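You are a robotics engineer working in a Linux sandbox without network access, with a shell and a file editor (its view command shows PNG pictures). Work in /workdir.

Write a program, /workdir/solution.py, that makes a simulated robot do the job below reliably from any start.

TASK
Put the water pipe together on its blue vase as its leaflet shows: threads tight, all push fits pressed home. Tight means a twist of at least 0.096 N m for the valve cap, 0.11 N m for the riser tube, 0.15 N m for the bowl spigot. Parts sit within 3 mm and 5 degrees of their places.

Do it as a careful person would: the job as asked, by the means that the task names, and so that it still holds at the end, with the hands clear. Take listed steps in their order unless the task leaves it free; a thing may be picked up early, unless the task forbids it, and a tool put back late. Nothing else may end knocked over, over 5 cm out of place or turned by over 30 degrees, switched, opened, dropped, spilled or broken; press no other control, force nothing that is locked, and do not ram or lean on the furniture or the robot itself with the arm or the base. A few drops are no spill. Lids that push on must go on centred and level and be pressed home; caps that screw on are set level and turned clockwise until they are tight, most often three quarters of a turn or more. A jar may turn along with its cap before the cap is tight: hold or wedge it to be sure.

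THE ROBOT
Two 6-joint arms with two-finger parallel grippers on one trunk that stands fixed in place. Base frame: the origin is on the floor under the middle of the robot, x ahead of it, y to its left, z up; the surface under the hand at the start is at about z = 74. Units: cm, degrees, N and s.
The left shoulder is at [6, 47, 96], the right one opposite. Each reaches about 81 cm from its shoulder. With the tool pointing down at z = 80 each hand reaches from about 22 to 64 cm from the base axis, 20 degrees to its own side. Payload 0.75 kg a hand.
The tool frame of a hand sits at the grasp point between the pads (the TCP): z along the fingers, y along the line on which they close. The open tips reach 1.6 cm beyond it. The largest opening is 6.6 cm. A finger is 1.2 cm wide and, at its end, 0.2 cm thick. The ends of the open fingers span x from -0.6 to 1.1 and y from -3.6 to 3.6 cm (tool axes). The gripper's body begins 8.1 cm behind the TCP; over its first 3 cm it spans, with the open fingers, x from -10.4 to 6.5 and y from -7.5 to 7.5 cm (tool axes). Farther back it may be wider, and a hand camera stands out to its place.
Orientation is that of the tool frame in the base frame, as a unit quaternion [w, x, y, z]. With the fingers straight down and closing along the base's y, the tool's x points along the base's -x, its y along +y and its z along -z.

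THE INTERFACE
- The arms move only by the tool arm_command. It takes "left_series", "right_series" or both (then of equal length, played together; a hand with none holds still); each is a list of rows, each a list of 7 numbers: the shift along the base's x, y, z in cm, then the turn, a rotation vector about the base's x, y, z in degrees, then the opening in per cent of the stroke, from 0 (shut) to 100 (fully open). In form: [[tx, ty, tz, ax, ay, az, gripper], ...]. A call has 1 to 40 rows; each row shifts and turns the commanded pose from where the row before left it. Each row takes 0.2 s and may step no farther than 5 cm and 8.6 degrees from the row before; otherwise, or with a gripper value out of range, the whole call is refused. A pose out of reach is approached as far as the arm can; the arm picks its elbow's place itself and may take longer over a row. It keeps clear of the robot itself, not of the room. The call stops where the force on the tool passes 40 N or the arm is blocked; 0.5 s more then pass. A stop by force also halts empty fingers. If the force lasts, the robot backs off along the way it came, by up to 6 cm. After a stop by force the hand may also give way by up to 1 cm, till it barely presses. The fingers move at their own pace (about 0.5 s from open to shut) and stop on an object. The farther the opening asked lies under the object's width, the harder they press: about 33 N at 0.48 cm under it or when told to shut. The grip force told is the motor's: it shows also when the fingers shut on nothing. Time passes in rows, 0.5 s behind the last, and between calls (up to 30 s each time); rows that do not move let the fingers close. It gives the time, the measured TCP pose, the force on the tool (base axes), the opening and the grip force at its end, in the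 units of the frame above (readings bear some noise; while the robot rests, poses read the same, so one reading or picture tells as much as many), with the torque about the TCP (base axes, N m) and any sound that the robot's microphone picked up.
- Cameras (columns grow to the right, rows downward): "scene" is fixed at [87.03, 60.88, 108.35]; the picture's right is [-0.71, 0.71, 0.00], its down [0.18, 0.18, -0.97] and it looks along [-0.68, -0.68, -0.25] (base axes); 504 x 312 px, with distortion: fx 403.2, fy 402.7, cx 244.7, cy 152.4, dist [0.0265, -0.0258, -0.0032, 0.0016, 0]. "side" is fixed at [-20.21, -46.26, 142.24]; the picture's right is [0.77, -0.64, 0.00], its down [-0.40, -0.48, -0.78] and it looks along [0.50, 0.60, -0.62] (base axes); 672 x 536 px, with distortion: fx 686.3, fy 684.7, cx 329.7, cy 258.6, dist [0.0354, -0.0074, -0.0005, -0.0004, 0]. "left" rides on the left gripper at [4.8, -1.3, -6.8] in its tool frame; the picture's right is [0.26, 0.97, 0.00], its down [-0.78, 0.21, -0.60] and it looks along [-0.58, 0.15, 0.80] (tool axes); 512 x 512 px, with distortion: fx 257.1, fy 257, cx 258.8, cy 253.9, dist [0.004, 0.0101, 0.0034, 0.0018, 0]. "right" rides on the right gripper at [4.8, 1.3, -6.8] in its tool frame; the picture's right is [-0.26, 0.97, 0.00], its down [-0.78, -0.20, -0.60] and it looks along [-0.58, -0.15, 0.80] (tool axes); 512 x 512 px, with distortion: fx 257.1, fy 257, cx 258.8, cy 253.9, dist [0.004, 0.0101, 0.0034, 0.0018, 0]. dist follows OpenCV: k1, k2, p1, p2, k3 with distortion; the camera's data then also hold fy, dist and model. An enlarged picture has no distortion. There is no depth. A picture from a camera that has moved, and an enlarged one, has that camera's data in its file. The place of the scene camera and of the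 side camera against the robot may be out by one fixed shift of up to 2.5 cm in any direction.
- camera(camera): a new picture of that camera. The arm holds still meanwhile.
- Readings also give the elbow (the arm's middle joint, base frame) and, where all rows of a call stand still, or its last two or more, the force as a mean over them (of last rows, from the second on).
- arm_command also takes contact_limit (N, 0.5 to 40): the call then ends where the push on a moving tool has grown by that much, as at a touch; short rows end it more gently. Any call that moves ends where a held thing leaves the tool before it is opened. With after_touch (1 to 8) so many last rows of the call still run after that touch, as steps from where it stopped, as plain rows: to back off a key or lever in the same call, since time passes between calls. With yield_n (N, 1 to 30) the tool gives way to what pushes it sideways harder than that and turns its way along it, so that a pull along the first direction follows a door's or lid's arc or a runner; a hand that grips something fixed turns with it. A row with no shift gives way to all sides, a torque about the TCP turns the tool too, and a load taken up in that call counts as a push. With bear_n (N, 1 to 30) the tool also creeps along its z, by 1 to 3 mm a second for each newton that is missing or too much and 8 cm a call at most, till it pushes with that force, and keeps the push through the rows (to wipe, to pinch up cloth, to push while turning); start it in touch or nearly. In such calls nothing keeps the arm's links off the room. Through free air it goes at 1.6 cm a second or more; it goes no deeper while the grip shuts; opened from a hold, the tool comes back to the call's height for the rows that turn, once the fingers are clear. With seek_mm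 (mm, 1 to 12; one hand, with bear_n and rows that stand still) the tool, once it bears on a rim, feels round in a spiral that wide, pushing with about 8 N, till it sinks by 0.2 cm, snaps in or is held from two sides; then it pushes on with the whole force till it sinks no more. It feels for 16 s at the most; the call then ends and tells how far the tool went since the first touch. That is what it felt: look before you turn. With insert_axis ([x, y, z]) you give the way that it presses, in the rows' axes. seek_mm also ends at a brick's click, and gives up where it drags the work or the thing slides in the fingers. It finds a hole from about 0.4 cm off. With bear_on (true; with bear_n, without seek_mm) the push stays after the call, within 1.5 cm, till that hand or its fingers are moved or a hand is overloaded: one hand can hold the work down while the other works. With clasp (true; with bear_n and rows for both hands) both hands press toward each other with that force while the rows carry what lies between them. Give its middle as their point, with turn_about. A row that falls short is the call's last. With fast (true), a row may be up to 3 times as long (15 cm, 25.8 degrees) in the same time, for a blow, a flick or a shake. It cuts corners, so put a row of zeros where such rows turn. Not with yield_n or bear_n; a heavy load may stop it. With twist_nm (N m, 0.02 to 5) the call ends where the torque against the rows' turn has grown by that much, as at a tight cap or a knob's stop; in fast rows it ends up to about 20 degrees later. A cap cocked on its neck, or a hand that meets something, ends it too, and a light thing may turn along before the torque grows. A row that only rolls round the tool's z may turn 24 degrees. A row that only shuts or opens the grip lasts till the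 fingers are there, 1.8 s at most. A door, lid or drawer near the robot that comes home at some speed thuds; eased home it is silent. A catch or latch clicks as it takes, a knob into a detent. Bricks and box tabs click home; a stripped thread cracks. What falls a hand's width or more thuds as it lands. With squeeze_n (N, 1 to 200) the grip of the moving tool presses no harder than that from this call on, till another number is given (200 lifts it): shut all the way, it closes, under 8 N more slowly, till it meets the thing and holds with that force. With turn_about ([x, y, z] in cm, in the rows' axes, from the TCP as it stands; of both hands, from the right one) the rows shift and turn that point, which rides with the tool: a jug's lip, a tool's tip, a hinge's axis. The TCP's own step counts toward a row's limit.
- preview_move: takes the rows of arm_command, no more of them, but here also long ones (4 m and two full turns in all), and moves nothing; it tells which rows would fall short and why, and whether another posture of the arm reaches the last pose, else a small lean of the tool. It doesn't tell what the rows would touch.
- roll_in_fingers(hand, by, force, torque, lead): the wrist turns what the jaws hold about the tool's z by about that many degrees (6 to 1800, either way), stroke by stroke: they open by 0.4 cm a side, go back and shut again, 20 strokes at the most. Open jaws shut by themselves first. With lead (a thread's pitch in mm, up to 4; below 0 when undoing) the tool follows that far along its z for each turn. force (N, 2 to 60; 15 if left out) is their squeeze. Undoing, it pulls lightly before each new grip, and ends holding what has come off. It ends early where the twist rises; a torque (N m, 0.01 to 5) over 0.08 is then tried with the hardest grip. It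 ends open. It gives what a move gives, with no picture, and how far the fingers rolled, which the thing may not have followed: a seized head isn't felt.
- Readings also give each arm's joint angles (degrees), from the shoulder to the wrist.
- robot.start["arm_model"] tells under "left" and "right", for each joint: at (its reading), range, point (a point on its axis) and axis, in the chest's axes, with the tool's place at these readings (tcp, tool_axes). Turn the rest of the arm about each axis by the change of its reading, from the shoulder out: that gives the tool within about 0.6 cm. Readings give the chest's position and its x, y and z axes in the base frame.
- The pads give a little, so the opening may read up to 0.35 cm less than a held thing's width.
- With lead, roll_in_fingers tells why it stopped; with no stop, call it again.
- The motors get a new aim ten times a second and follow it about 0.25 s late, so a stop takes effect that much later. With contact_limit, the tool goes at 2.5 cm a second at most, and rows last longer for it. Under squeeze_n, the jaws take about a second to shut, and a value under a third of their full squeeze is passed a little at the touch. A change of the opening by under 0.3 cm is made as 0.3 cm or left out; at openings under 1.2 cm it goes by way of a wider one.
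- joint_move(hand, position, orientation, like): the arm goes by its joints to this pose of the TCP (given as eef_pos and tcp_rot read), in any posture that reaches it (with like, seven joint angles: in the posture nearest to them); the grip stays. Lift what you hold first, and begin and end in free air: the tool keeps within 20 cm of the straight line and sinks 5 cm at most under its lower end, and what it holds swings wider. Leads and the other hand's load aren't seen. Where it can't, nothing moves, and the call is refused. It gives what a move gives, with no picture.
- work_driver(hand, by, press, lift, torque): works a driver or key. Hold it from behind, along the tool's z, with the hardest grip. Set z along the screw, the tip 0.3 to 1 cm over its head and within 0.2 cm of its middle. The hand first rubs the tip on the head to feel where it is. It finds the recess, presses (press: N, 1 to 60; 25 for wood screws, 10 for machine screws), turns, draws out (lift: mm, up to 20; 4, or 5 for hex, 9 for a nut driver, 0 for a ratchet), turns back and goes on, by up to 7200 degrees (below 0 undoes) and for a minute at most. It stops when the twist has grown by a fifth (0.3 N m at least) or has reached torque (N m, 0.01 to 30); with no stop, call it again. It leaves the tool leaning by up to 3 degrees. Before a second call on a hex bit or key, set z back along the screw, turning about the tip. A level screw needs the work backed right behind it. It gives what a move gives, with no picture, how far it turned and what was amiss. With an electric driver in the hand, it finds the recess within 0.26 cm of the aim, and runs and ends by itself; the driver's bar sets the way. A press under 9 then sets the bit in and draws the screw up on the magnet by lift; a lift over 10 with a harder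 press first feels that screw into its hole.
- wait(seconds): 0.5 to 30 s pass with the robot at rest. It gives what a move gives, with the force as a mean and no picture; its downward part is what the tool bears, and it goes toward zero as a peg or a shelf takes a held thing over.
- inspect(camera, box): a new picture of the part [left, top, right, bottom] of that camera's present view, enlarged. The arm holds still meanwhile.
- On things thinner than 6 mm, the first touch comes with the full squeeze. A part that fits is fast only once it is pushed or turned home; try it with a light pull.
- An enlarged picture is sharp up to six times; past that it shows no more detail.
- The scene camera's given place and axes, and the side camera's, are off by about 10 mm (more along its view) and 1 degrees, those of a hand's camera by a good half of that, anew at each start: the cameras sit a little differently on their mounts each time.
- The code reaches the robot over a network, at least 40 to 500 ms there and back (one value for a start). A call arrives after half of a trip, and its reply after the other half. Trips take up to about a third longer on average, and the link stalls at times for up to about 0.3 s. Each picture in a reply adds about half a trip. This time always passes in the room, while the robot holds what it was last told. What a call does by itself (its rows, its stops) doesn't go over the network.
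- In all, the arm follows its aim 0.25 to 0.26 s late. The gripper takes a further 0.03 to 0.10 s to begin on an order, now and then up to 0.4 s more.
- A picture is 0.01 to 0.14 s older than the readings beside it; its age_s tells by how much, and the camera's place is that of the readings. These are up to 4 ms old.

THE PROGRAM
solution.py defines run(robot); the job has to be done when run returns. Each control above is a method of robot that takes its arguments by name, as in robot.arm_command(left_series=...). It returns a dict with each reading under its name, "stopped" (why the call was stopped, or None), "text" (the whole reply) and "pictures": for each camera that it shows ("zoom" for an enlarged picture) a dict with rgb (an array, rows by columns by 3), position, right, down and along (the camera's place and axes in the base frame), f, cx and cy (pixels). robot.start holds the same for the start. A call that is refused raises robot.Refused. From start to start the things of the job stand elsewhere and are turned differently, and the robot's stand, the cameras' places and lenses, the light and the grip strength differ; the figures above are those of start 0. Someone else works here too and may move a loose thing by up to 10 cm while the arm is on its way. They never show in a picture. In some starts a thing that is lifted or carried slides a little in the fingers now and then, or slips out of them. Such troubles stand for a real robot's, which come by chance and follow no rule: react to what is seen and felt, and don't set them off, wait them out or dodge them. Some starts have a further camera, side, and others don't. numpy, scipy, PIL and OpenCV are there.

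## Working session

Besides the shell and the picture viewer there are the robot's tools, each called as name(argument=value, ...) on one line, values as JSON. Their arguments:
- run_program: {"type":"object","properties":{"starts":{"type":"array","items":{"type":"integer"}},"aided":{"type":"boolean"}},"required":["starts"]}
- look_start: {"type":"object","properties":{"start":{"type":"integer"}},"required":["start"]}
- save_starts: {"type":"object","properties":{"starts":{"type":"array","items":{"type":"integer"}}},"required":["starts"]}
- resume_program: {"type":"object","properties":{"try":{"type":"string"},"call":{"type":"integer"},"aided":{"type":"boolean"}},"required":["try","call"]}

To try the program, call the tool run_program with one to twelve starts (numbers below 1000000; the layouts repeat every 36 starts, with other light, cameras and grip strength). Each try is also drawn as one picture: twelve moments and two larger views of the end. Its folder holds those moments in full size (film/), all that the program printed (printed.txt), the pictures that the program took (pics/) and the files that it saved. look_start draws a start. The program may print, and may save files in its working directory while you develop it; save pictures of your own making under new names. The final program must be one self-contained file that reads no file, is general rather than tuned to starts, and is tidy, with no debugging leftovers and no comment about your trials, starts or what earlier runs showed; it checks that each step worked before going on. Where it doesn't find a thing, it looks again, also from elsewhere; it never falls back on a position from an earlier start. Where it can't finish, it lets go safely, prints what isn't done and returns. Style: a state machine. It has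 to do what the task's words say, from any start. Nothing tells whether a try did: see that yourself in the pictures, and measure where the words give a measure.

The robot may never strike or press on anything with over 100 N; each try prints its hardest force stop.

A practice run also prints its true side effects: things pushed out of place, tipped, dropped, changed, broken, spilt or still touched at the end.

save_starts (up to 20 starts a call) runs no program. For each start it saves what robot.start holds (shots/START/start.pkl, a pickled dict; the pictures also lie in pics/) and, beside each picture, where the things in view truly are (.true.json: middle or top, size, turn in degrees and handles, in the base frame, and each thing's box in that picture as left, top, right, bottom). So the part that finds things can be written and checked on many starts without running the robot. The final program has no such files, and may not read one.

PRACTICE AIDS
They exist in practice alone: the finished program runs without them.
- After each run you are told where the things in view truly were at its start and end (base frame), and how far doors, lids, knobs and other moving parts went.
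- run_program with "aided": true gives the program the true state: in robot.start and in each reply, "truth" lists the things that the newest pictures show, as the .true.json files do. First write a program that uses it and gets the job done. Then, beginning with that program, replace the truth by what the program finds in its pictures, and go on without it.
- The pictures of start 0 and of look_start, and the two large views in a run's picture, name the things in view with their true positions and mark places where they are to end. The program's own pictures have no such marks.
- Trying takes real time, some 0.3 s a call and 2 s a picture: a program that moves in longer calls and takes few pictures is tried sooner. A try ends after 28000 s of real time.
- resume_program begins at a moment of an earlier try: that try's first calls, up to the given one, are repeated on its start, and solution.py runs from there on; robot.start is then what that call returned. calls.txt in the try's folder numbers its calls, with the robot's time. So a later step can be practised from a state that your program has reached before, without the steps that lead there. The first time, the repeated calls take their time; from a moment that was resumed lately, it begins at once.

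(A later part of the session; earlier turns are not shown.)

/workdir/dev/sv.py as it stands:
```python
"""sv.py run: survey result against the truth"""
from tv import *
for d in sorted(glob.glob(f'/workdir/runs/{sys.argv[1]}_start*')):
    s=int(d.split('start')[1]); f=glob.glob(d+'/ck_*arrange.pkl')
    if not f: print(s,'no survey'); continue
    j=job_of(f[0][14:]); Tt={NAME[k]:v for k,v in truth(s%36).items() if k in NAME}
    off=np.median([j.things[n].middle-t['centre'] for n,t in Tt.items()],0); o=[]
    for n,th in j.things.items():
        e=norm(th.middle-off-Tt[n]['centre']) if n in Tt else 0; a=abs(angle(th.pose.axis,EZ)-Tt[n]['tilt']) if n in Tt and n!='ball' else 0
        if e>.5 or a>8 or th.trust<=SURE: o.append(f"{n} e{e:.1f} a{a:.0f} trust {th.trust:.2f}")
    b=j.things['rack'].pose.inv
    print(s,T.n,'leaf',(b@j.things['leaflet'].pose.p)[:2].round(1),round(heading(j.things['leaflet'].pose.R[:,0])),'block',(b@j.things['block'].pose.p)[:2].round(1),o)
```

run_program(starts=[144,145,146,147,148,149,150,151,152,154,156,157], aided=true)

```text
start 144: the program ran to its end; ended at 3352 s after 1527 calls; force stops 0; side effects: none; picture: runs/044_start144/film.png
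truly, at the start (base frame, cm): water pipe vase middle [49.4, 4.5, 79.2], turned 179.0 degrees; valve ball middle [38.5, 20.5, 76.8], turned -90.0 degrees; brass collar middle [50.8, 15.8, 75.3], turned -3.0 degrees; green stem bead middle [22.6, -15.4, 75.5], turned 27.0 degrees; coal dish middle [48.0, -20.4, 74.8], turned -86.0 degrees; coal lid middle [27.4, -26.0, 75.6], turned 111.0 degrees; large white seal middle [23.0, 21.6, 75.2], turned 116.0 degrees; water pipe hub middle [34.6, 3.4, 76.6], turned 83.0 degrees; valve cap middle [25.0, 13.7, 75.0], turned 55.0 degrees; small black seal middle [53.9, 22.8, 74.9], turned -12.0 degrees; hose spigot middle [26.8, 2.8, 74.9], turned 163.0 degrees; riser tube middle [46.7, 30.1, 75.0], turned 163.0 degrees; bowl spigot middle [35.3, -6.7, 75.4], turned -5.0 degrees; orange bowl seal middle [28.2, -7.3, 75.0], turned 17.0 degrees; clay pipe head middle [30.3, -16.6, 76.6], turned -99.0 degrees; water pipe leaflet middle [68.0, 2.5, 87.3], turned -93.0 degrees
truly, at the end (base frame, cm): water pipe vase middle [33.8, -15.5, 79.2], turned -45.0 degrees; brass collar middle [33.8, -15.5, 90.5], turned -135.0 degrees; green stem bead middle [33.8, -15.5, 93.3], turned -72.0 degrees; coal dish middle [33.7, -15.5, 95.6], turned -112.0 degrees; coal lid middle [33.9, -15.5, 103.4], turned -7.0 degrees; large white seal middle [33.8, -15.5, 84.2], turned 168.0 degrees; water pipe hub middle [33.8, -15.5, 83.0], turned 103.0 degrees; valve cap middle [34.7, -19.5, 88.6], turned 75.0 degrees; small black seal middle [32.9, -11.5, 88.9], turned 8.0 degrees; hose spigot middle [32.9, -11.5, 90.6], turned 122.0 degrees; riser tube middle [33.8, -15.5, 91.8], turned -39.0 degrees; bowl spigot middle [33.8, -15.5, 96.5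], turned -35.0 degrees; orange bowl seal middle [33.8, -15.5, 97.4], turned -179.0 degrees; clay pipe head middle [33.8, -15.5, 99.8], turned 171.0 degrees; dome stud middle [27.9, 46.6, 76.8], turned -90.0 degrees; dome stud middle [23.1, 46.6, 76.8], turned -90.0 degrees

start 145: the program did not end by itself; ended at 3256 s after 1377 calls; force stops 0; side effects: wp bowl seal is still touched; picture: runs/044_start145/film.png
truly, at the start (base frame, cm): water pipe vase middle [60.0, -4.6, 79.2], turned -42.0 degrees; valve ball middle [48.5, 15.5, 76.8], turned -90.0 degrees; brass collar middle [44.0, -2.5, 75.3], turned 93.0 degrees; green stem bead middle [37.3, -13.7, 75.5], turned -63.0 degrees; coal dish middle [61.8, -21.9, 74.8], turned -95.0 degrees; coal lid middle [45.6, -10.8, 75.6], turned -133.0 degrees; large white seal middle [36.4, 22.5, 75.2], turned -1.0 degrees; water pipe hub middle [61.5, 13.9, 76.6], turned 130.0 degrees; valve cap middle [28.4, 4.0, 75.0], turned 179.0 degrees; small black seal middle [61.3, 29.1, 74.9], turned 103.0 degrees; hose spigot middle [34.7, -5.6, 74.9], turned 56.0 degrees; riser tube middle [36.3, 12.0, 75.0], turned -69.0 degrees; bowl spigot middle [44.0, 8.1, 75.4], turned -174.0 degrees; orange bowl seal middle [29.4, -14.9, 75.0], turned -141.0 degrees; clay pipe head middle [37.5, -24.7, 76.6], turned -81.0 degrees; dome stud middle [33.1, 41.6, 76.8], turned -90.0 degrees
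truly, at the end (base frame, cm): water pipe vase middle [35.3, 12.2, 79.2], turned -175.0 degrees; valve ball middle [36.5, 16.1, 88.2], turned -86.0 degrees; brass collar middle [35.3, 12.2, 90.5], turned -29.0 degrees; green stem bead middle [35.3, 12.2, 93.3], turned -79.0 degrees; coal dish middle [35.3, 12.1, 95.6], turned -79.0 degrees; coal lid middle [45.6, -10.8, 75.6], turned -133.0 degrees; large white seal middle [35.3, 12.2, 84.2], turned 165.0 degrees; water pipe hub middle [35.3, 12.2, 83.0], turned -107.0 degrees; valve cap middle [36.5, 16.1, 88.6], turned 149.0 degrees; small black seal middle [34.1, 8.2, 88.9], turned 44.0 degrees; hose spigot middle [34.1, 8.2, 90.6], turned -128.0 degrees; riser tube middle [35.3, 12.2, 91.8], turned -50.0 degrees; bowl spigot middle [35.3, 12.2, 96.5], turned 134.0 degrees; orange bowl seal middle [35.1, 12.2, 101.4], turned -105.0 degrees; clay pipe head middle [37.5, -24.7, 76.6], turned -81.0 degrees; dome stud middle [33.1, 41.6, 76.8], turned -90.0 degrees

start 146: the program ran to its end; ended at 2718 s after 1280 calls; force stops 0; side effects: none; picture: runs/044_start146/film.png
truly, at the start (base frame, cm): water pipe vase middle [41.9, 17.0, 79.2], turned -88.0 degrees; valve ball middle [43.5, 35.5, 76.8], turned -90.0 degrees; brass collar middle [40.5, 3.6, 75.3], turned 40.0 degrees; green stem bead middle [40.3, -4.6, 75.5], turned 65.0 degrees; coal dish middle [56.8, -2.5, 74.8], turned 167.0 degrees; coal lid middle [28.2, 4.3, 75.6], turned -64.0 degrees; large white seal middle [32.1, 33.8, 75.2], turned -135.0 degrees; water pipe hub middle [55.9, 27.2, 76.6], turned -4.0 degrees; valve cap middle [39.5, 37.3, 75.0], turned -4.0 degrees; small black seal middle [57.0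, 34.0, 74.9], turned -1.0 degrees; hose spigot middle [25.6, -3.4, 74.9], turned -114.0 degrees; riser tube middle [26.6, 14.6, 75.0], turned 90.0 degrees; bowl spigot middle [32.1, 26.5, 75.4], turned -6.0 degrees; orange bowl seal middle [25.5, 20.5, 75.0], turned -13.0 degrees; clay pipe head middle [55.1, 14.1, 76.6], turned 130.0 degrees; dome stud middle [32.9, 61.6, 76.8], turned -90.0 degrees
truly, at the end (base frame, cm): water pipe vase middle [41.7, 17.4, 79.2], turned -142.0 degrees; valve ball middle [43.7, 21.0, 88.2], turned -44.0 degrees; brass collar middle [41.7, 17.4, 90.5], turned -73.0 degrees; green stem bead middle [41.7, 17.4, 93.3], turned 46.0 degrees; coal dish middle [41.7, 17.3, 95.6], turned 140.0 degrees; coal lid middle [41.6, 17.4, 103.4], turned -49.0 degrees; large white seal middle [41.7, 17.4, 84.2], turned -113.0 degrees; water pipe hub middle [41.7, 17.4, 83.0], turned -119.0 degrees; valve cap middle [43.7, 21.0, 88.6], turned -30.0 degrees; small black seal middle [39.7, 13.8, 88.9], turned 144.0 degrees; hose spigot middle [39.7, 13.8, 90.6], turned -180.0 degrees; riser tube middle [41.7, 17.4, 91.8], turned 58.0 degrees; bowl spigot middle [41.7, 17.4, 96.5], turned -99.0 degrees; orange bowl seal middle [41.7, 17.4, 97.4], turned 109.0 degrees; clay pipe head middle [41.7, 17.4, 99.8], turned -162.0 degrees; dome stud middle [28.1, 61.6, 76.8], turned -90.0 degrees

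start 147: the program ran to its end; ended at 2486 s after 1241 calls; force stops 0; side effects: none; picture: runs/044_start147/film.png
truly, at the start (base frame, cm): water pipe vase middle [49.0, -22.2, 79.2], turned -85.0 degrees; valve ball middle [48.5, 0.5, 76.8], turned -90.0 degrees; brass collar middle [33.7, -32.4, 75.3], turned 166.0 degrees; green stem bead middle [66.3, -18.2, 75.5], turned 12.0 degrees; coal dish middle [61.1, -38.5, 74.8], turned -59.0 degrees; coal lid middle [35.6, -24.5, 75.6], turned -172.0 degrees; large white seal middle [41.8, -2.1, 75.2], turned -93.0 degrees; water pipe hub middle [35.7, 11.6, 76.6], turned -138.0 degrees; valve cap middle [59.7, -20.6, 75.0], turned 174.0 degrees; small black seal middle [31.6, -4.7, 74.9], turned 83.0 degrees; hose spigot middle [42.9, -10.9, 74.9], turned 71.0 degrees; riser tube middle [65.1, -2.6, 75.0], turned 95.0 degrees; bowl spigot middle [58.4, 7.9, 75.4], turned 144.0 degrees; orange bowl seal middle [35.4, -41.6, 75.0], turned -179.0 degrees; clay pipe head middle [46.3, -36.0, 76.6], turned 164.0 degrees; dome stud middle [33.1, 26.6, 76.8], turned -90.0 degrees
truly, at the end (base frame, cm): water pipe vase middle [48.8, -22.5, 79.2], turned 110.0 degrees; valve ball middle [50.2, -26.4, 88.2], turned 20.0 degrees; brass collar middle [48.9, -22.5, 90.5], turned 82.0 degrees; green stem bead middle [48.8, -22.5, 93.3], turned 21.0 degrees; coal dish middle [48.8, -22.5, 95.6], turned -38.0 degrees; coal lid middle [48.8, -22.5, 103.4], turned 163.0 degrees; large white seal middle [48.8, -22.5, 84.1], turned 111.0 degrees; water pipe hub middle [48.8, -22.5, 83.0], turned 110.0 degrees; valve cap middle [50.2, -26.4, 88.6], turned -174.0 degrees; small black seal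 middle [47.4, -18.7, 88.9], turned -54.0 degrees; hose spigot middle [47.4, -18.7, 90.6], turned -145.0 degrees; riser tube middle [48.8, -22.5, 91.8], turned 44.0 degrees; bowl spigot middle [48.8, -22.5, 96.5], turned 44.0 degrees; orange bowl seal middle [48.8, -22.5, 97.4], turned 149.0 degrees; clay pipe head middle [48.8, -22.5, 99.8], turned 172.0 degrees; dome stud middle [33.1, 38.0, 76.8], turned -90.0 degrees

start 148: the program ran to its end; ended at 2760 s after 1206 calls; force stops 0; side effects: none; picture: runs/044_start148/film.png
truly, at the start (base frame, cm): water pipe vase middle [50.0, -3.3, 79.2], turned 92.0 degrees; valve ball middle [43.5, 15.5, 76.8], turned -90.0 degrees; brass collar middle [35.3, -2.1, 75.3], turned 170.0 degrees; green stem bead middle [27.8, -14.2, 75.5], turned 63.0 degrees; coal dish middle [53.2, -18.2, 74.8], turned -79.0 degrees; coal lid middle [39.5, -18.2, 75.6], turned 166.0 degrees; large white seal middle [32.1, 8.3, 75.2], turned -100.0 degrees; water pipe hub middle [39.3, 23.6, 76.6], turned -172.0 degrees; valve cap middle [28.3, 20.2, 75.0], turned 156.0 degrees; small black seal middle [35.9, -9.5, 74.9], turned -125.0 degrees; hose spigot middle [50.7, 9.1, 74.9], turned 18.0 degrees; riser tube middle [59.3, 5.6, 75.0], turned 142.0 degrees; bowl spigot middle [61.8, -5.3, 75.4], turned 65.0 degrees; orange bowl seal middle [45.7, -29.5, 75.0], turned -173.0 degrees; clay pipe head middle [37.2, -28.3, 76.6], turned 158.0 degrees; oak cap rail middle [45.5, 34.9, 75.3], turned 0.0 degrees
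truly, at the end (base frame, cm): water pipe vase middle [33.0, -18.5, 78.9], turned 178.0 degrees; valve ball middle [34.2, -28.2, 75.4], turned 9.0 degrees; brass collar middle [35.3, -2.0, 75.3], turned 170.0 degrees; green stem bead middle [24.5, -14.5, 75.5], turned 51.0 degrees; coal dish middle [53.2, -18.1, 74.8], turned -78.0 degrees; coal lid middle [28.1, -6.8, 75.6], turned -168.0 degrees; large white seal middle [31.4, -23.3, 77.3], turned -9.0 degrees; water pipe hub middle [31.7, -22.2, 77.5], turned 168.0 degrees; valve cap middle [34.2, -28.4, 75.4], turned 66.0 degrees; small black seal middle [26.3, -27.0, 77.1], turned -18.0 degrees; hose spigot middle [25.9, -28.5, 76.7], turned 99.0 degrees; riser tube middle [29.4, -30.9, 75.5], turned -178.0 degrees; bowl spigot middle [61.8, -5.3, 75.4], turned 65.0 degrees; orange bowl seal middle [45.7, -29.5, 75.0], turned -173.0 degrees; clay pipe head middle [36.8, -31.4, 76.6], turned -178.0 degrees; dome stud middle [28.1, 41.6, 76.8], turned -90.0 degrees

start 149: the program ran to its end; ended at 2731 s after 1301 calls; force stops 0; side effects: none; picture: runs/044_start149/film.png
truly, at the start (base frame, cm): water pipe vase middle [55.0, -3.5, 79.2], turned -65.0 degrees; valve ball middle [43.5, 15.5, 76.8], turned -90.0 degrees; brass collar middle [30.7, -9.1, 75.3], turned -87.0 degrees; green stem bead middle [36.5, 11.7, 75.5], turned 110.0 degrees; coal dish middle [57.9, -20.3, 74.8], turned 168.0 degrees; coal lid middle [33.9, -26.5, 75.6], turned -124.0 degrees; large white seal middle [41.8, -7.7, 75.2], turned 112.0 degrees; water pipe hub middle [57.3, 23.5, 76.6], turned -118.0 degrees; valve cap middle [57.7, 10.2, 75.0], turned 65.0 degrees; small black seal middle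 [51.2, 9.2, 74.9], turned -5.0 degrees; hose spigot middle [34.2, 21.3, 74.9], turned 70.0 degrees; riser tube middle [38.5, 27.8, 75.0], turned -100.0 degrees; bowl spigot middle [46.1, -16.7, 75.4], turned -173.0 degrees; orange bowl seal middle [37.8, 0.5, 75.0], turned 0.0 degrees; clay pipe head middle [32.2, -17.5, 76.6], turned 74.0 degrees; dome stud middle [28.1, 41.6, 76.8], turned -90.0 degrees
truly, at the end (base frame, cm): water pipe vase middle [40.4, -11.7, 79.2], turned 24.0 degrees; valve ball middle [42.5, -15.3, 88.2], turned -178.0 degrees; brass collar middle [40.5, -11.7, 90.5], turned 73.0 degrees; green stem bead middle [40.5, -11.7, 93.3], turned 117.0 degrees; coal dish middle [40.5, -11.7, 95.6], turned -111.0 degrees; coal lid middle [40.5, -11.7, 103.4], turned 94.0 degrees; large white seal middle [40.5, -11.7, 84.1], turned 176.0 degrees; water pipe hub middle [40.5, -11.7, 83.0], turned 119.0 degrees; valve cap middle [42.5, -15.3, 88.6], turned -46.0 degrees; small black seal middle [38.5, -8.1, 88.9], turned -108.0 degrees; hose spigot middle [38.5, -8.1, 90.6], turned 126.0 degrees; riser tube middle [40.5, -11.7, 91.8], turned -2.0 degrees; bowl spigot middle [40.5, -11.7, 96.5], turned 36.0 degrees; orange bowl seal middle [40.5, -11.7, 97.4], turned 73.0 degrees; clay pipe head middle [40.5, -11.7, 99.8], turned 87.0 degrees; dome stud middle [28.1, 41.6, 76.8], turned -90.0 degrees

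start 150: the program did not end by itself; ended at 3018 s after 1567 calls; force stops 0; side effects: none; picture: runs/044_start150/film.png
truly, at the start (base frame, cm): water pipe vase middle [40.8, -13.7, 79.2], turned -88.0 degrees; valve ball middle [38.5, 5.5, 76.8], turned -90.0 degrees; brass collar middle [57.4, -13.8, 75.3], turned 17.0 degrees; green stem bead middle [35.8, -40.1, 75.5], turned -179.0 degrees; coal dish middle [53.2, -31.2, 74.8], turned 87.0 degrees; coal lid middle [39.1, -26.6, 75.6], turned -111.0 degrees; large white seal middle [48.1, -2.7, 75.2], turned 95.0 degrees; water pipe hub middle [50.0, 9.4, 76.6], turned 72.0 degrees; valve cap middle [55.7, -4.0, 75.0], turned -15.0 degrees; small black seal middle [53.1, 19.0, 74.9], turned -11.0 degrees; hose spigot middle [24.7, -38.2, 74.9], turned -95.0 degrees; riser tube middle [22.6, -17.3, 75.0], turned 115.0 degrees; bowl spigot middle [27.5, 15.9, 75.4], turned -9.0 degrees; orange bowl seal middle [42.4, -35.4, 75.0], turned -72.0 degrees; clay pipe head middle [26.9, -29.3, 76.6], turned -14.0 degrees; oak cap rail middle [40.5, 24.9, 75.3], turned 0.0 degrees
truly, at the end (base frame, cm): water pipe vase middle [40.8, -13.7, 79.2], turned -88.0 degrees; valve ball middle [38.5, 5.5, 76.8], turned -90.0 degrees; brass collar middle [57.4, -13.8, 75.3], turned 17.0 degrees; green stem bead middle [35.8, -40.1, 75.5], turned -179.0 degrees; coal dish middle [53.2, -31.2, 74.8], turned 87.0 degrees; coal lid middle [39.1, -26.6, 75.6], turned -111.0 degrees; large white seal middle [48.1, -2.7, 75.2], turned 95.0 degrees; water pipe hub middle [50.0, 9.4, 76.6], turned 72.0 degrees; valve cap middle [55.7, -4.0, 75.0], turned -15.0 degrees; small black seal middle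 [53.1, 19.0, 74.9], turned -11.0 degrees; hose spigot middle [24.7, -38.2, 74.9], turned -95.0 degrees; riser tube middle [22.6, -17.3, 75.0], turned 115.0 degrees; bowl spigot middle [27.5, 15.9, 75.4], turned -9.0 degrees; orange bowl seal middle [42.4, -35.4, 75.0], turned -72.0 degrees; clay pipe head middle [26.9, -29.3, 76.6], turned -14.0 degrees; oak cap rail middle [40.5, 24.9, 75.3], turned 0.0 degrees

start 151: the program ran to its end; ended at 2515 s after 1220 calls; force stops 0; side effects: none; picture: runs/044_start151/film.png
truly, at the start (base frame, cm): water pipe vase middle [43.3, 1.8, 79.2], turned -97.0 degrees; valve ball middle [38.5, 20.5, 76.8], turned -90.0 degrees; brass collar middle [31.5, 15.9, 75.3], turned 53.0 degrees; green stem bead middle [34.3, -15.9, 75.5], turned 135.0 degrees; coal dish middle [48.9, -20.6, 74.8], turned -50.0 degrees; coal lid middle [23.2, 19.7, 75.6], turned 152.0 degrees; large white seal middle [23.1, -1.6, 75.2], turned -145.0 degrees; water pipe hub middle [50.4, 25.0, 76.6], turned 75.0 degrees; valve cap middle [54.3, 14.6, 75.0], turned 159.0 degrees; small black seal middle [31.8, -4.9, 74.9], turned -171.0 degrees; hose spigot middle [31.2, 22.5, 74.9], turned -119.0 degrees; riser tube middle [36.7, 33.3, 75.0], turned 122.0 degrees; bowl spigot middle [55.8, -3.8, 75.4], turned -82.0 degrees; orange bowl seal middle [21.6, -23.5, 75.0], turned -134.0 degrees; clay pipe head middle [26.1, -12.4, 76.6], turned -84.0 degrees; oak cap rail middle [40.5, 39.9, 75.3], turned 0.0 degrees
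truly, at the end (base frame, cm): water pipe vase middle [36.8, -11.1, 79.2], turned -112.0 degrees; valve ball middle [37.7, -15.1, 88.2], turned 69.0 degrees; brass collar middle [36.9, -11.1, 90.5], turned 29.0 degrees; green stem bead middle [36.8, -11.1, 93.3], turned -139.0 degrees; coal dish middle [36.9, -11.1, 95.6], turned -14.0 degrees; coal lid middle [36.9, -11.2, 103.4], turned -101.0 degrees; large white seal middle [36.8, -11.1, 84.2], turned 158.0 degrees; water pipe hub middle [36.8, -11.1, 83.0], turned 102.0 degrees; valve cap middle [37.7, -15.1, 88.6], turned 45.0 degrees; small black seal middle [36.0, -7.1, 88.9], turned 164.0 degrees; hose spigot middle [36.0, -7.1, 90.6], turned 116.0 degrees; riser tube middle [36.8, -11.1, 91.8], turned 6.0 degrees; bowl spigot middle [36.8, -11.1, 96.5], turned -136.0 degrees; orange bowl seal middle [36.8, -11.1, 97.4], turned -159.0 degrees; clay pipe head middle [36.8, -11.1, 99.8], turned -178.0 degrees; dome stud middle [27.9, 46.6, 76.8], turned -90.0 degrees

start 152: the program ran to its end; ended at 3380 s after 1604 calls; force stops 0; side effects: none; picture: runs/044_start152/film.png
truly, at the start (base frame, cm): water pipe vase middle [53.3, -17.2, 79.2], turned -78.0 degrees; valve ball middle [43.5, 5.5, 76.8], turned -90.0 degrees; brass collar middle [37.7, -13.1, 75.3], turned 178.0 degrees; green stem bead middle [30.8, -28.0, 75.5], turned -171.0 degrees; coal dish middle [57.2, -35.5, 74.8], turned -22.0 degrees; coal lid middle [27.2, -14.3, 75.6], turned -153.0 degrees; large white seal middle [37.0, -5.5, 75.2], turned -32.0 degrees; water pipe hub middle [42.6, 16.8, 76.6], turned 75.0 degrees; valve cap middle [28.7, 23.3, 75.0], turned -34.0 degrees; small black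 seal middle [26.8, 3.0, 74.9], turned 59.0 degrees; hose spigot middle [34.7, 5.8, 74.9], turned -101.0 degrees; riser tube middle [36.8, -19.5, 75.0], turned -60.0 degrees; bowl spigot middle [31.0, 14.8, 75.4], turned -61.0 degrees; orange bowl seal middle [40.1, -38.4, 75.0], turned 66.0 degrees; clay pipe head middle [42.9, -29.8, 76.6], turned -10.0 degrees; oak cap rail middle [45.5, 24.9, 75.3], turned 0.0 degrees
truly, at the end (base frame, cm): water pipe vase middle [46.3, -18.8, 79.2], turned -164.0 degrees; valve ball middle [48.7, -22.1, 88.2], turned -39.0 degrees; brass collar middle [46.4, -18.8, 90.5], turned -42.0 degrees; green stem bead middle [46.4, -18.8, 93.3], turned -140.0 degrees; coal dish middle [46.3, -18.8, 95.6], turned 108.0 degrees; coal lid middle [46.4, -18.8, 103.4], turned 130.0 degrees; large white seal middle [46.3, -18.8, 84.2], turned -135.0 degrees; water pipe hub middle [46.3, -18.8, 83.0], turned 125.0 degrees; valve cap middle [48.7, -22.1, 88.6], turned -37.0 degrees; small black seal middle [44.0, -15.4, 88.9], turned 140.0 degrees; hose spigot middle [44.0, -15.4, 90.6], turned -47.0 degrees; riser tube middle [46.3, -18.8, 91.8], turned -141.0 degrees; bowl spigot middle [46.3, -18.8, 96.5], turned -120.0 degrees; orange bowl seal middle [46.3, -18.8, 97.4], turned 170.0 degrees; clay pipe head middle [46.4, -18.8, 99.8], turned -127.0 degrees; dome stud middle [28.1, 43.0, 76.8], turned -90.0 degrees

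start 154: the program ran to its end; ended at 2449 s after 1235 calls; force stops 0; side effects: none; picture: runs/044_start154/film.png
truly, at the start (base frame, cm): water pipe vase middle [54.3, 3.1, 79.2], turned 90.0 degrees; valve ball middle [53.5, 20.5, 76.8], turned -90.0 degrees; brass collar middle [38.8, 19.1, 75.3], turned 109.0 degrees; green stem bead middle [44.1, 7.9, 75.5], turned 15.0 degrees; coal dish middle [68.1, -16.3, 74.8], turned 110.0 degrees; coal lid middle [41.6, -14.3, 75.6], turned 101.0 degrees; large white seal middle [46.7, 32.6, 75.2], turned 170.0 degrees; water pipe hub middle [66.4, 4.6, 76.6], turned 152.0 degrees; valve cap middle [43.2, 25.4, 75.0], turned 108.0 degrees; small black seal middle [43.0, 13.7, 74.9], turned -38.0 degrees; hose spigot middle [36.4, -22.3, 74.9], turned -63.0 degrees; riser tube middle [61.3, 24.8, 75.0], turned 115.0 degrees; bowl spigot middle [33.8, -1.6, 75.4], turned 132.0 degrees; orange bowl seal middle [49.1, -9.0, 75.0], turned 96.0 degrees; clay pipe head middle [47.2, -25.0, 76.6], turned 33.0 degrees; dome stud middle [42.9, 46.6, 76.8], turned -90.0 degrees
truly, at the end (base frame, cm): water pipe vase middle [38.2, -11.0, 79.2], turned 97.0 degrees; valve ball middle [39.3, -14.9, 88.2], turned -138.0 degrees; brass collar middle [38.2, -11.0, 90.5], turned 166.0 degrees; green stem bead middle [38.2, -11.0, 93.3], turned 29.0 degrees; coal dish middle [38.2, -10.9, 95.6], turned 102.0 degrees; coal lid middle [38.2, -11.0, 103.4], turned 66.0 degrees; large white seal middle [38.2, -11.0, 84.1], turned 95.0 degrees; water pipe hub middle [38.2, -11.0, 83.0], turned 106.0 degrees; valve cap middle [39.3, -14.9, 88.6], turned -162.0 degrees; small black seal middle [37.1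, -7.1, 88.9], turned -85.0 degrees; hose spigot middle [37.1, -7.1, 90.6], turned -134.0 degrees; riser tube middle [38.2, -11.0, 91.8], turned 61.0 degrees; bowl spigot middle [38.2, -11.0, 96.5], turned -104.0 degrees; orange bowl seal middle [38.2, -11.0, 97.4], turned 21.0 degrees; clay pipe head middle [38.2, -11.0, 99.8], turned -59.0 degrees; dome stud middle [42.9, 46.6, 76.8], turned -90.0 degrees

start 156: the program ran to its end; ended at 2739 s after 1246 calls; force stops 0; side effects: none; picture: runs/044_start156/film.png
truly, at the start (base frame, cm): water pipe vase middle [44.7, -2.4, 79.2], turned -96.0 degrees; valve ball middle [43.5, 15.5, 76.8], turned -90.0 degrees; brass collar middle [31.7, -11.4, 75.3], turned 81.0 degrees; green stem bead middle [46.1, -22.3, 75.5], turned -28.0 degrees; coal dish middle [57.0, -22.3, 74.8], turned 174.0 degrees; coal lid middle [29.1, -25.7, 75.6], turned -122.0 degrees; large white seal middle [64.9, 26.1, 75.2], turned 36.0 degrees; water pipe hub middle [57.8, 8.1, 76.6], turned -131.0 degrees; valve cap middle [39.1, -13.6, 75.0], turned 71.0 degrees; small black seal middle [33.4, -5.5, 74.9], turned 3.0 degrees; hose spigot middle [44.6, 10.9, 75.7], turned 94.0 degrees; riser tube middle [61.1, -1.7, 75.0], turned -3.0 degrees; bowl spigot middle [33.7, -17.5, 75.4], turned -109.0 degrees; orange bowl seal middle [31.7, 17.7, 75.0], turned 13.0 degrees; clay pipe head middle [59.4, -10.3, 76.6], turned 73.0 degrees; oak cap rail middle [45.5, 34.9, 75.3], turned 0.0 degrees
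truly, at the end (base frame, cm): water pipe vase middle [41.2, -13.0, 79.2], turned -80.0 degrees; valve ball middle [43.2, -16.5, 88.2], turned -159.0 degrees; brass collar middle [41.2, -13.1, 90.5], turned -108.0 degrees; green stem bead middle [41.2, -13.0, 93.3], turned -35.0 degrees; coal dish middle [41.2, -13.0, 95.6], turned 159.0 degrees; coal lid middle [41.1, -13.1, 103.4], turned -52.0 degrees; large white seal middle [41.2, -13.0, 84.1], turned 39.0 degrees; water pipe hub middle [41.2, -13.0, 83.0], turned 121.0 degrees; valve cap middle [43.3, -16.6, 88.6], turned -75.0 degrees; small black seal middle [39.1, -9.5, 88.9], turned 46.0 degrees; hose spigot middle [39.1, -9.5, 90.6], turned 110.0 degrees; riser tube middle [41.2, -13.0, 91.8], turned 7.0 degrees; bowl spigot middle [41.2, -13.0, 96.5], turned -131.0 degrees; orange bowl seal middle [41.2, -13.0, 97.4], turned -1.0 degrees; clay pipe head middle [41.1, -13.1, 99.8], turned 52.0 degrees; dome stud middle [28.1, 45.4, 76.8], turned -90.0 degrees

start 157: the program ran to its end; ended at 2512 s after 1177 calls; force stops 0; side effects: none; picture: runs/044_start157/film.png
truly, at the start (base frame, cm): water pipe vase middle [50.4, -7.2, 79.2], turned -63.0 degrees; valve ball middle [38.5, 5.5, 76.8], turned -90.0 degrees; brass collar middle [25.0, -30.9, 75.3], turned 133.0 degrees; green stem bead middle [41.0, -29.9, 75.5], turned 95.0 degrees; coal dish middle [51.3, -27.4, 74.8], turned 4.0 degrees; coal lid middle [22.7, -39.1, 75.6], turned -117.0 degrees; large white seal middle [32.2, 0.6, 75.2], turned -174.0 degrees; water pipe hub middle [46.4, 11.5, 76.6], turned -125.0 degrees; valve cap middle [25.5, -1.5, 75.0], turned 97.0 degrees; small black seal middle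 [41.6, 18.5, 74.9], turned 124.0 degrees; hose spigot middle [42.6, -39.7, 74.9], turned 104.0 degrees; riser tube middle [32.8, -19.2, 75.0], turned 31.0 degrees; bowl spigot middle [33.2, -9.6, 75.4], turned 172.0 degrees; orange bowl seal middle [21.8, -18.4, 75.0], turned -122.0 degrees; clay pipe head middle [32.5, -37.3, 76.6], turned -102.0 degrees; oak cap rail middle [40.5, 24.9, 75.3], turned 0.0 degrees
truly, at the end (base frame, cm): water pipe vase middle [41.5, -12.4, 79.2], turned -60.0 degrees; valve ball middle [42.6, -16.4, 88.2], turned -177.0 degrees; brass collar middle [41.5, -12.4, 90.5], turned 24.0 degrees; green stem bead middle [41.5, -12.3, 93.3], turned 152.0 degrees; coal dish middle [41.5, -12.5, 95.6], turned -53.0 degrees; coal lid middle [41.5, -12.5, 103.4], turned 157.0 degrees; large white seal middle [41.5, -12.4, 84.1], turned -177.0 degrees; water pipe hub middle [41.5, -12.4, 83.0], turned 106.0 degrees; valve cap middle [42.6, -16.4, 88.6], turned 19.0 degrees; small black seal middle [40.4, -8.5, 88.9], turned 43.0 degrees; hose spigot middle [40.4, -8.5, 90.6], turned -136.0 degrees; riser tube middle [41.5, -12.4, 91.8], turned 172.0 degrees; bowl spigot middle [41.5, -12.4, 96.5], turned -159.0 degrees; orange bowl seal middle [41.5, -12.4, 97.4], turned 119.0 degrees; clay pipe head middle [41.5, -12.4, 99.8], turned -9.0 degrees; dome stud middle [27.9, 43.0, 76.8], turned -90.0 degrees
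```

```bash
cd /workdir/dev; W=150 ./ov 044 | grep -v "N m\.$" | cut -c1-170 | uniq -f1 -c | cut -c5-; python3 sv.py 044 | cut -c1-60
```

```text
  1 == 144: 1525 STATE finish  3332s cpu 586 288M
  1 772 In 'fit': the riser did not go in.
  1 1105 In 'take': the bowl spigot was not seen where it should be.
  1 1189 In 'screw': the right hand met something on its way.
  1 1352 In 'fit': the orange seal did not go in.
  1 1527 The water pipe is put together.
  1 == 145: 1375 STATE fit orange seal 3247s cpu 1186 280M
  1 == 146: 1278 STATE finish  2702s cpu 569 306M
  1 1280 The water pipe is put together.
  1 == 147: 1239 STATE finish  2473s cpu 638 285M
  1 256 In 'fit': the pipe was not seen where it should be.
  1 380 In 'take': the valve cap was not seen where it should be.
  1 1241 The water pipe is put together.
  1 == 148: 1204 STATE finish riser 2743s cpu 596 286M
  2 380 In 'fit': the valve cap did not go in.
  1 707 In 'screw': the right hand met something on its way.
  1 727 In 'fit': the pipe was not seen where it should be.
  1 770 In 'choose': the riser slipped out of the right hand.
  6 857 In 'choose': the vase was not found.
  1 1206 Not done: riser, collar, bead, dish, bowl spigot, orange seal, head, lid
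  1 == 149: 1299 STATE finish  2714s cpu 632 271M
  1 1240 In 'fit': the lid slipped out of the right hand.
  1 1301 The water pipe is put together.
  1 == 150: 1051 STATE choose white seal 1972s cpu 769 237M
  2 418 In 'choose': the hub was not found.
  1 == 151: 1218 STATE finish  2500s cpu 492 290M
  1 1077 In 'take': the orange seal was not seen where it should be.
  1 1220 The water pipe is put together.
  1 == 152: 1602 STATE finish  3366s cpu 719 283M
  1 485 In 'press': the hose spigot was not seen where it should be.
  1 1113 In 'take': the orange seal was not seen where it should be.
  1 1169 In 'fit': the orange seal did not go in.
  1 1197 In 'press': the orange seal was not seen where it should be.
  4 1252 In 'choose': the orange seal was not found.
  1 1604 The water pipe is put together.
  1 == 154: 1233 STATE finish  2435s cpu 495 280M
  1 80 In 'set_down': the lid slipped out of the right hand.
  1 178 In 'take': the hub is not where it was.
  1 1119 In 'take': the head was not seen where it should be.
  1 1235 The water pipe is put together.
  1 == 156: 1244 STATE finish  2723s cpu 445 277M
  1 1246 The water pipe is put together.
  1 == 157: 1175 STATE finish  2495s cpu 581 279M
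  1 1177 The water pipe is put together.
144 209 leaf [ 27.8 -18.3] -4 block [-13.5 -14.5] ['vase e0.
145 320 leaf [ 34.1 -16.6] 2 block [-13.6 -14.5] ['hub e94.8
146 197 leaf [ 32.  -20.3] 4 block [-13.5 -14.5] ['hose spig
147 115 leaf [ 34.2 -11.3] 2 block [-13.6 -14.5] []
148 78 leaf [ 31.5 -12. ] -4 block [-13.5 -14.6] []
149 149 leaf [ 32.7 -20.1] 2 block [-13.6 -14.5] []
150 212 leaf [ 33.3 -23.4] 0 block [-13.5 -14.5] ['white sea
151 96 leaf [ 32.7 -17.8] 2 block [-13.5 -14.6] []
152 67 leaf [ 32.4 -10.1] -4 block [-13.6 -14.5] ['hub e0.5 
154 70 leaf [ 33.8 -11.2] 4 block [-13.5 -14.7] []
156 87 leaf [ 31.8 -17.6] -4 block [-13.5 -14.4] ['white sea
157 107 leaf [ 31.2 -21.2] 2 block [-13.5 -14.6] []
```

```bash
cd /workdir/dev; python3 sv.py 044 | grep "^145\|^150\|^144\|^146"; W=150 ./rg 044_start150 0 212 | grep "FOUND\|sheet" | cut -c1-130 | head -70
```

```text
144 209 leaf [ 27.8 -18.3] -4 block [-13.5 -14.5] ['vase e0.6 a0 trust 2.17', 'ball e0.6 a0 trust 1.66', 'black seal e0.8 a0 trust 0.98', 'riser e0.8 a2 trust 0.45', 'collar e0.7 a0 trust 1.24', 'bead e0.5 a0 trust 0.78', 'dish e1.0 a0 trust 2.08', 'head e0.6 a0 trust 1.46', 'lid e0.9 a0 trust 0.84']
145 320 leaf [ 34.1 -16.6] 2 block [-13.6 -14.5] ['hub e94.8 a90 trust 0.00', 'riser e0.0 a1 trust 0.26']
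146 197 leaf [ 32.  -20.3] 4 block [-13.5 -14.5] ['hose spigot e0.5 a0 trust 0.55']
150 212 leaf [ 33.3 -23.4] 0 block [-13.5 -14.5] ['white seal e0.2 a0 trust 0.03', 'hub e0.3 a0 trust -0.25', 'black seal e93.1 a0 trust 0.00', 'dish e0.2 a0 trust 0.28']
13 FOUND l vase 0.67 weak 0.56 [39.31 -13.44 79.26] t0.5 TRUE [40.8 -13.7 79.2] t0
16 FOUND l ball 0.88 weak 0.89 [38.96 5.77 75.79] t0.0 TRUE [38.5 5.5 76.8] t0
18 sheet 0.0 [75.6 -32. 74.] -14.0
24 FOUND r head 0.8 weak 0.68 [26.37 -29.45 76.58] t0.9 TRUE [26.9 -29.3 76.6] t0
25 FOUND r bead 0.83 weak 0.82 [35.36 -39.46 75.69] t0.4 TRUE [35.8 -40.1 75.5] t0
26 FOUND r rack 0.52 weak 0.25 [38.66 1.32 77.85] t3.3
27 FOUND r rack 0.76 weak 0.73 [38.82 6.66 78.21] t1.0
28 FOUND r block 0.74 weak 0.65 [25.07 -7.97 75.02] t0.5
29 sheet 40.0 [71.6 -18. 74.] 0.0
30 FOUND r lid 0.84 weak 0.81 [38.87 -25.82 75.55] t0.6 TRUE [39.1 -26.6 75.6] t0
31 FOUND r riser 0.66 weak 0.62 [22.47 -16.15 74.8] t97.1 TRUE [22.6 -17.3 75.0] t99
32 FOUND r hose spigot 0.61 weak 0.58 [24.22 -37.16 74.86] t90.5 TRUE [24.7 -38.2 74.9] t90
37 sheet 19.46 [65.2 -9. 74.] -6.0
45 sheet 16.0 [65.2 -9. 74.] 6.0
51 FOUND r orange seal 0.78 weak 0.76 [42.14 -34.62 75.04] t0.5 TRUE [42.4 -35.4 75.0] t0
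52 sheet 48.0 [70.8 -18. 74.] 4.0
53 FOUND r dish 0.8 weak 0.76 [52.99 -30.68 74.86] t0.3 TRUE [53.2 -31.2 74.8] t0
58 FOUND r collar 0.83 weak 0.78 [57.28 -13.34 75.4] t0.3 TRUE [57.4 -13.8 75.3] t0
59 FOUND r valve cap 0.71 weak 0.56 [55.69 -3.46 75.03] t0.3 TRUE [55.7 -4.0 75.0] t0
60 sheet 48.0 [71.6 -16. 74.] 2.0
61 FOUND r white seal 0.85 weak 0.8 [48.13 -2.22 75.34] t0.3 TRUE [48.1 -2.7 75.2] t0
67 sheet 0.0 [73.2 -32. 74.] -14.0
73 sheet 88.0 [70.8 -17. 74.] 2.0
82 sheet 64.0 [71.6 -16. 74.] 0.0
91 sheet 16.78 [63.6 17. 74.] -4.0
102 sheet 8.0 [59.6 -17. 74.] -14.0
107 FOUND l bowl spigot 0.73 weak 0.68 [27.47 16.24 75.44] t0.2 TRUE [27.5 15.9 75.4] t0
108 sheet -12.0 [67.6 -2. 74.] 4.0
113 sheet 48.0 [70.8 -17. 74.] 2.0
121 sheet 60.0 [70.8 -18. 74.] 2.0
131 sheet 28.0 [71.6 -14. 74.] -2.0
136 sheet 80.0 [70.8 -17. 74.] 2.0
145 sheet 36.0 [70.8 -17. 74.] 2.0
153 sheet 36.0 [70.8 -17. 74.] 0.0
157 FOUND r hub 0.55 weak 0.51 [49.98 9.88 76.47] t89.7 TRUE [50.0 9.4 76.6] t90
171 sheet 0.0 [71.6 -32. 74.] -6.0
179 sheet 81.43 [71.6 -18. 74.] 4.0
188 sheet 0.0 [58. -32. 74.] -10.0
195 sheet 76.0 [71.6 -18. 74.] 2.0
201 sheet 0.0 [58. -32. 74.] -14.0
208 sheet 56.0 [71.6 -18. 74.] 4.0
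212 sheet 74.56 [71.6 -18. 74.] 0.0
```

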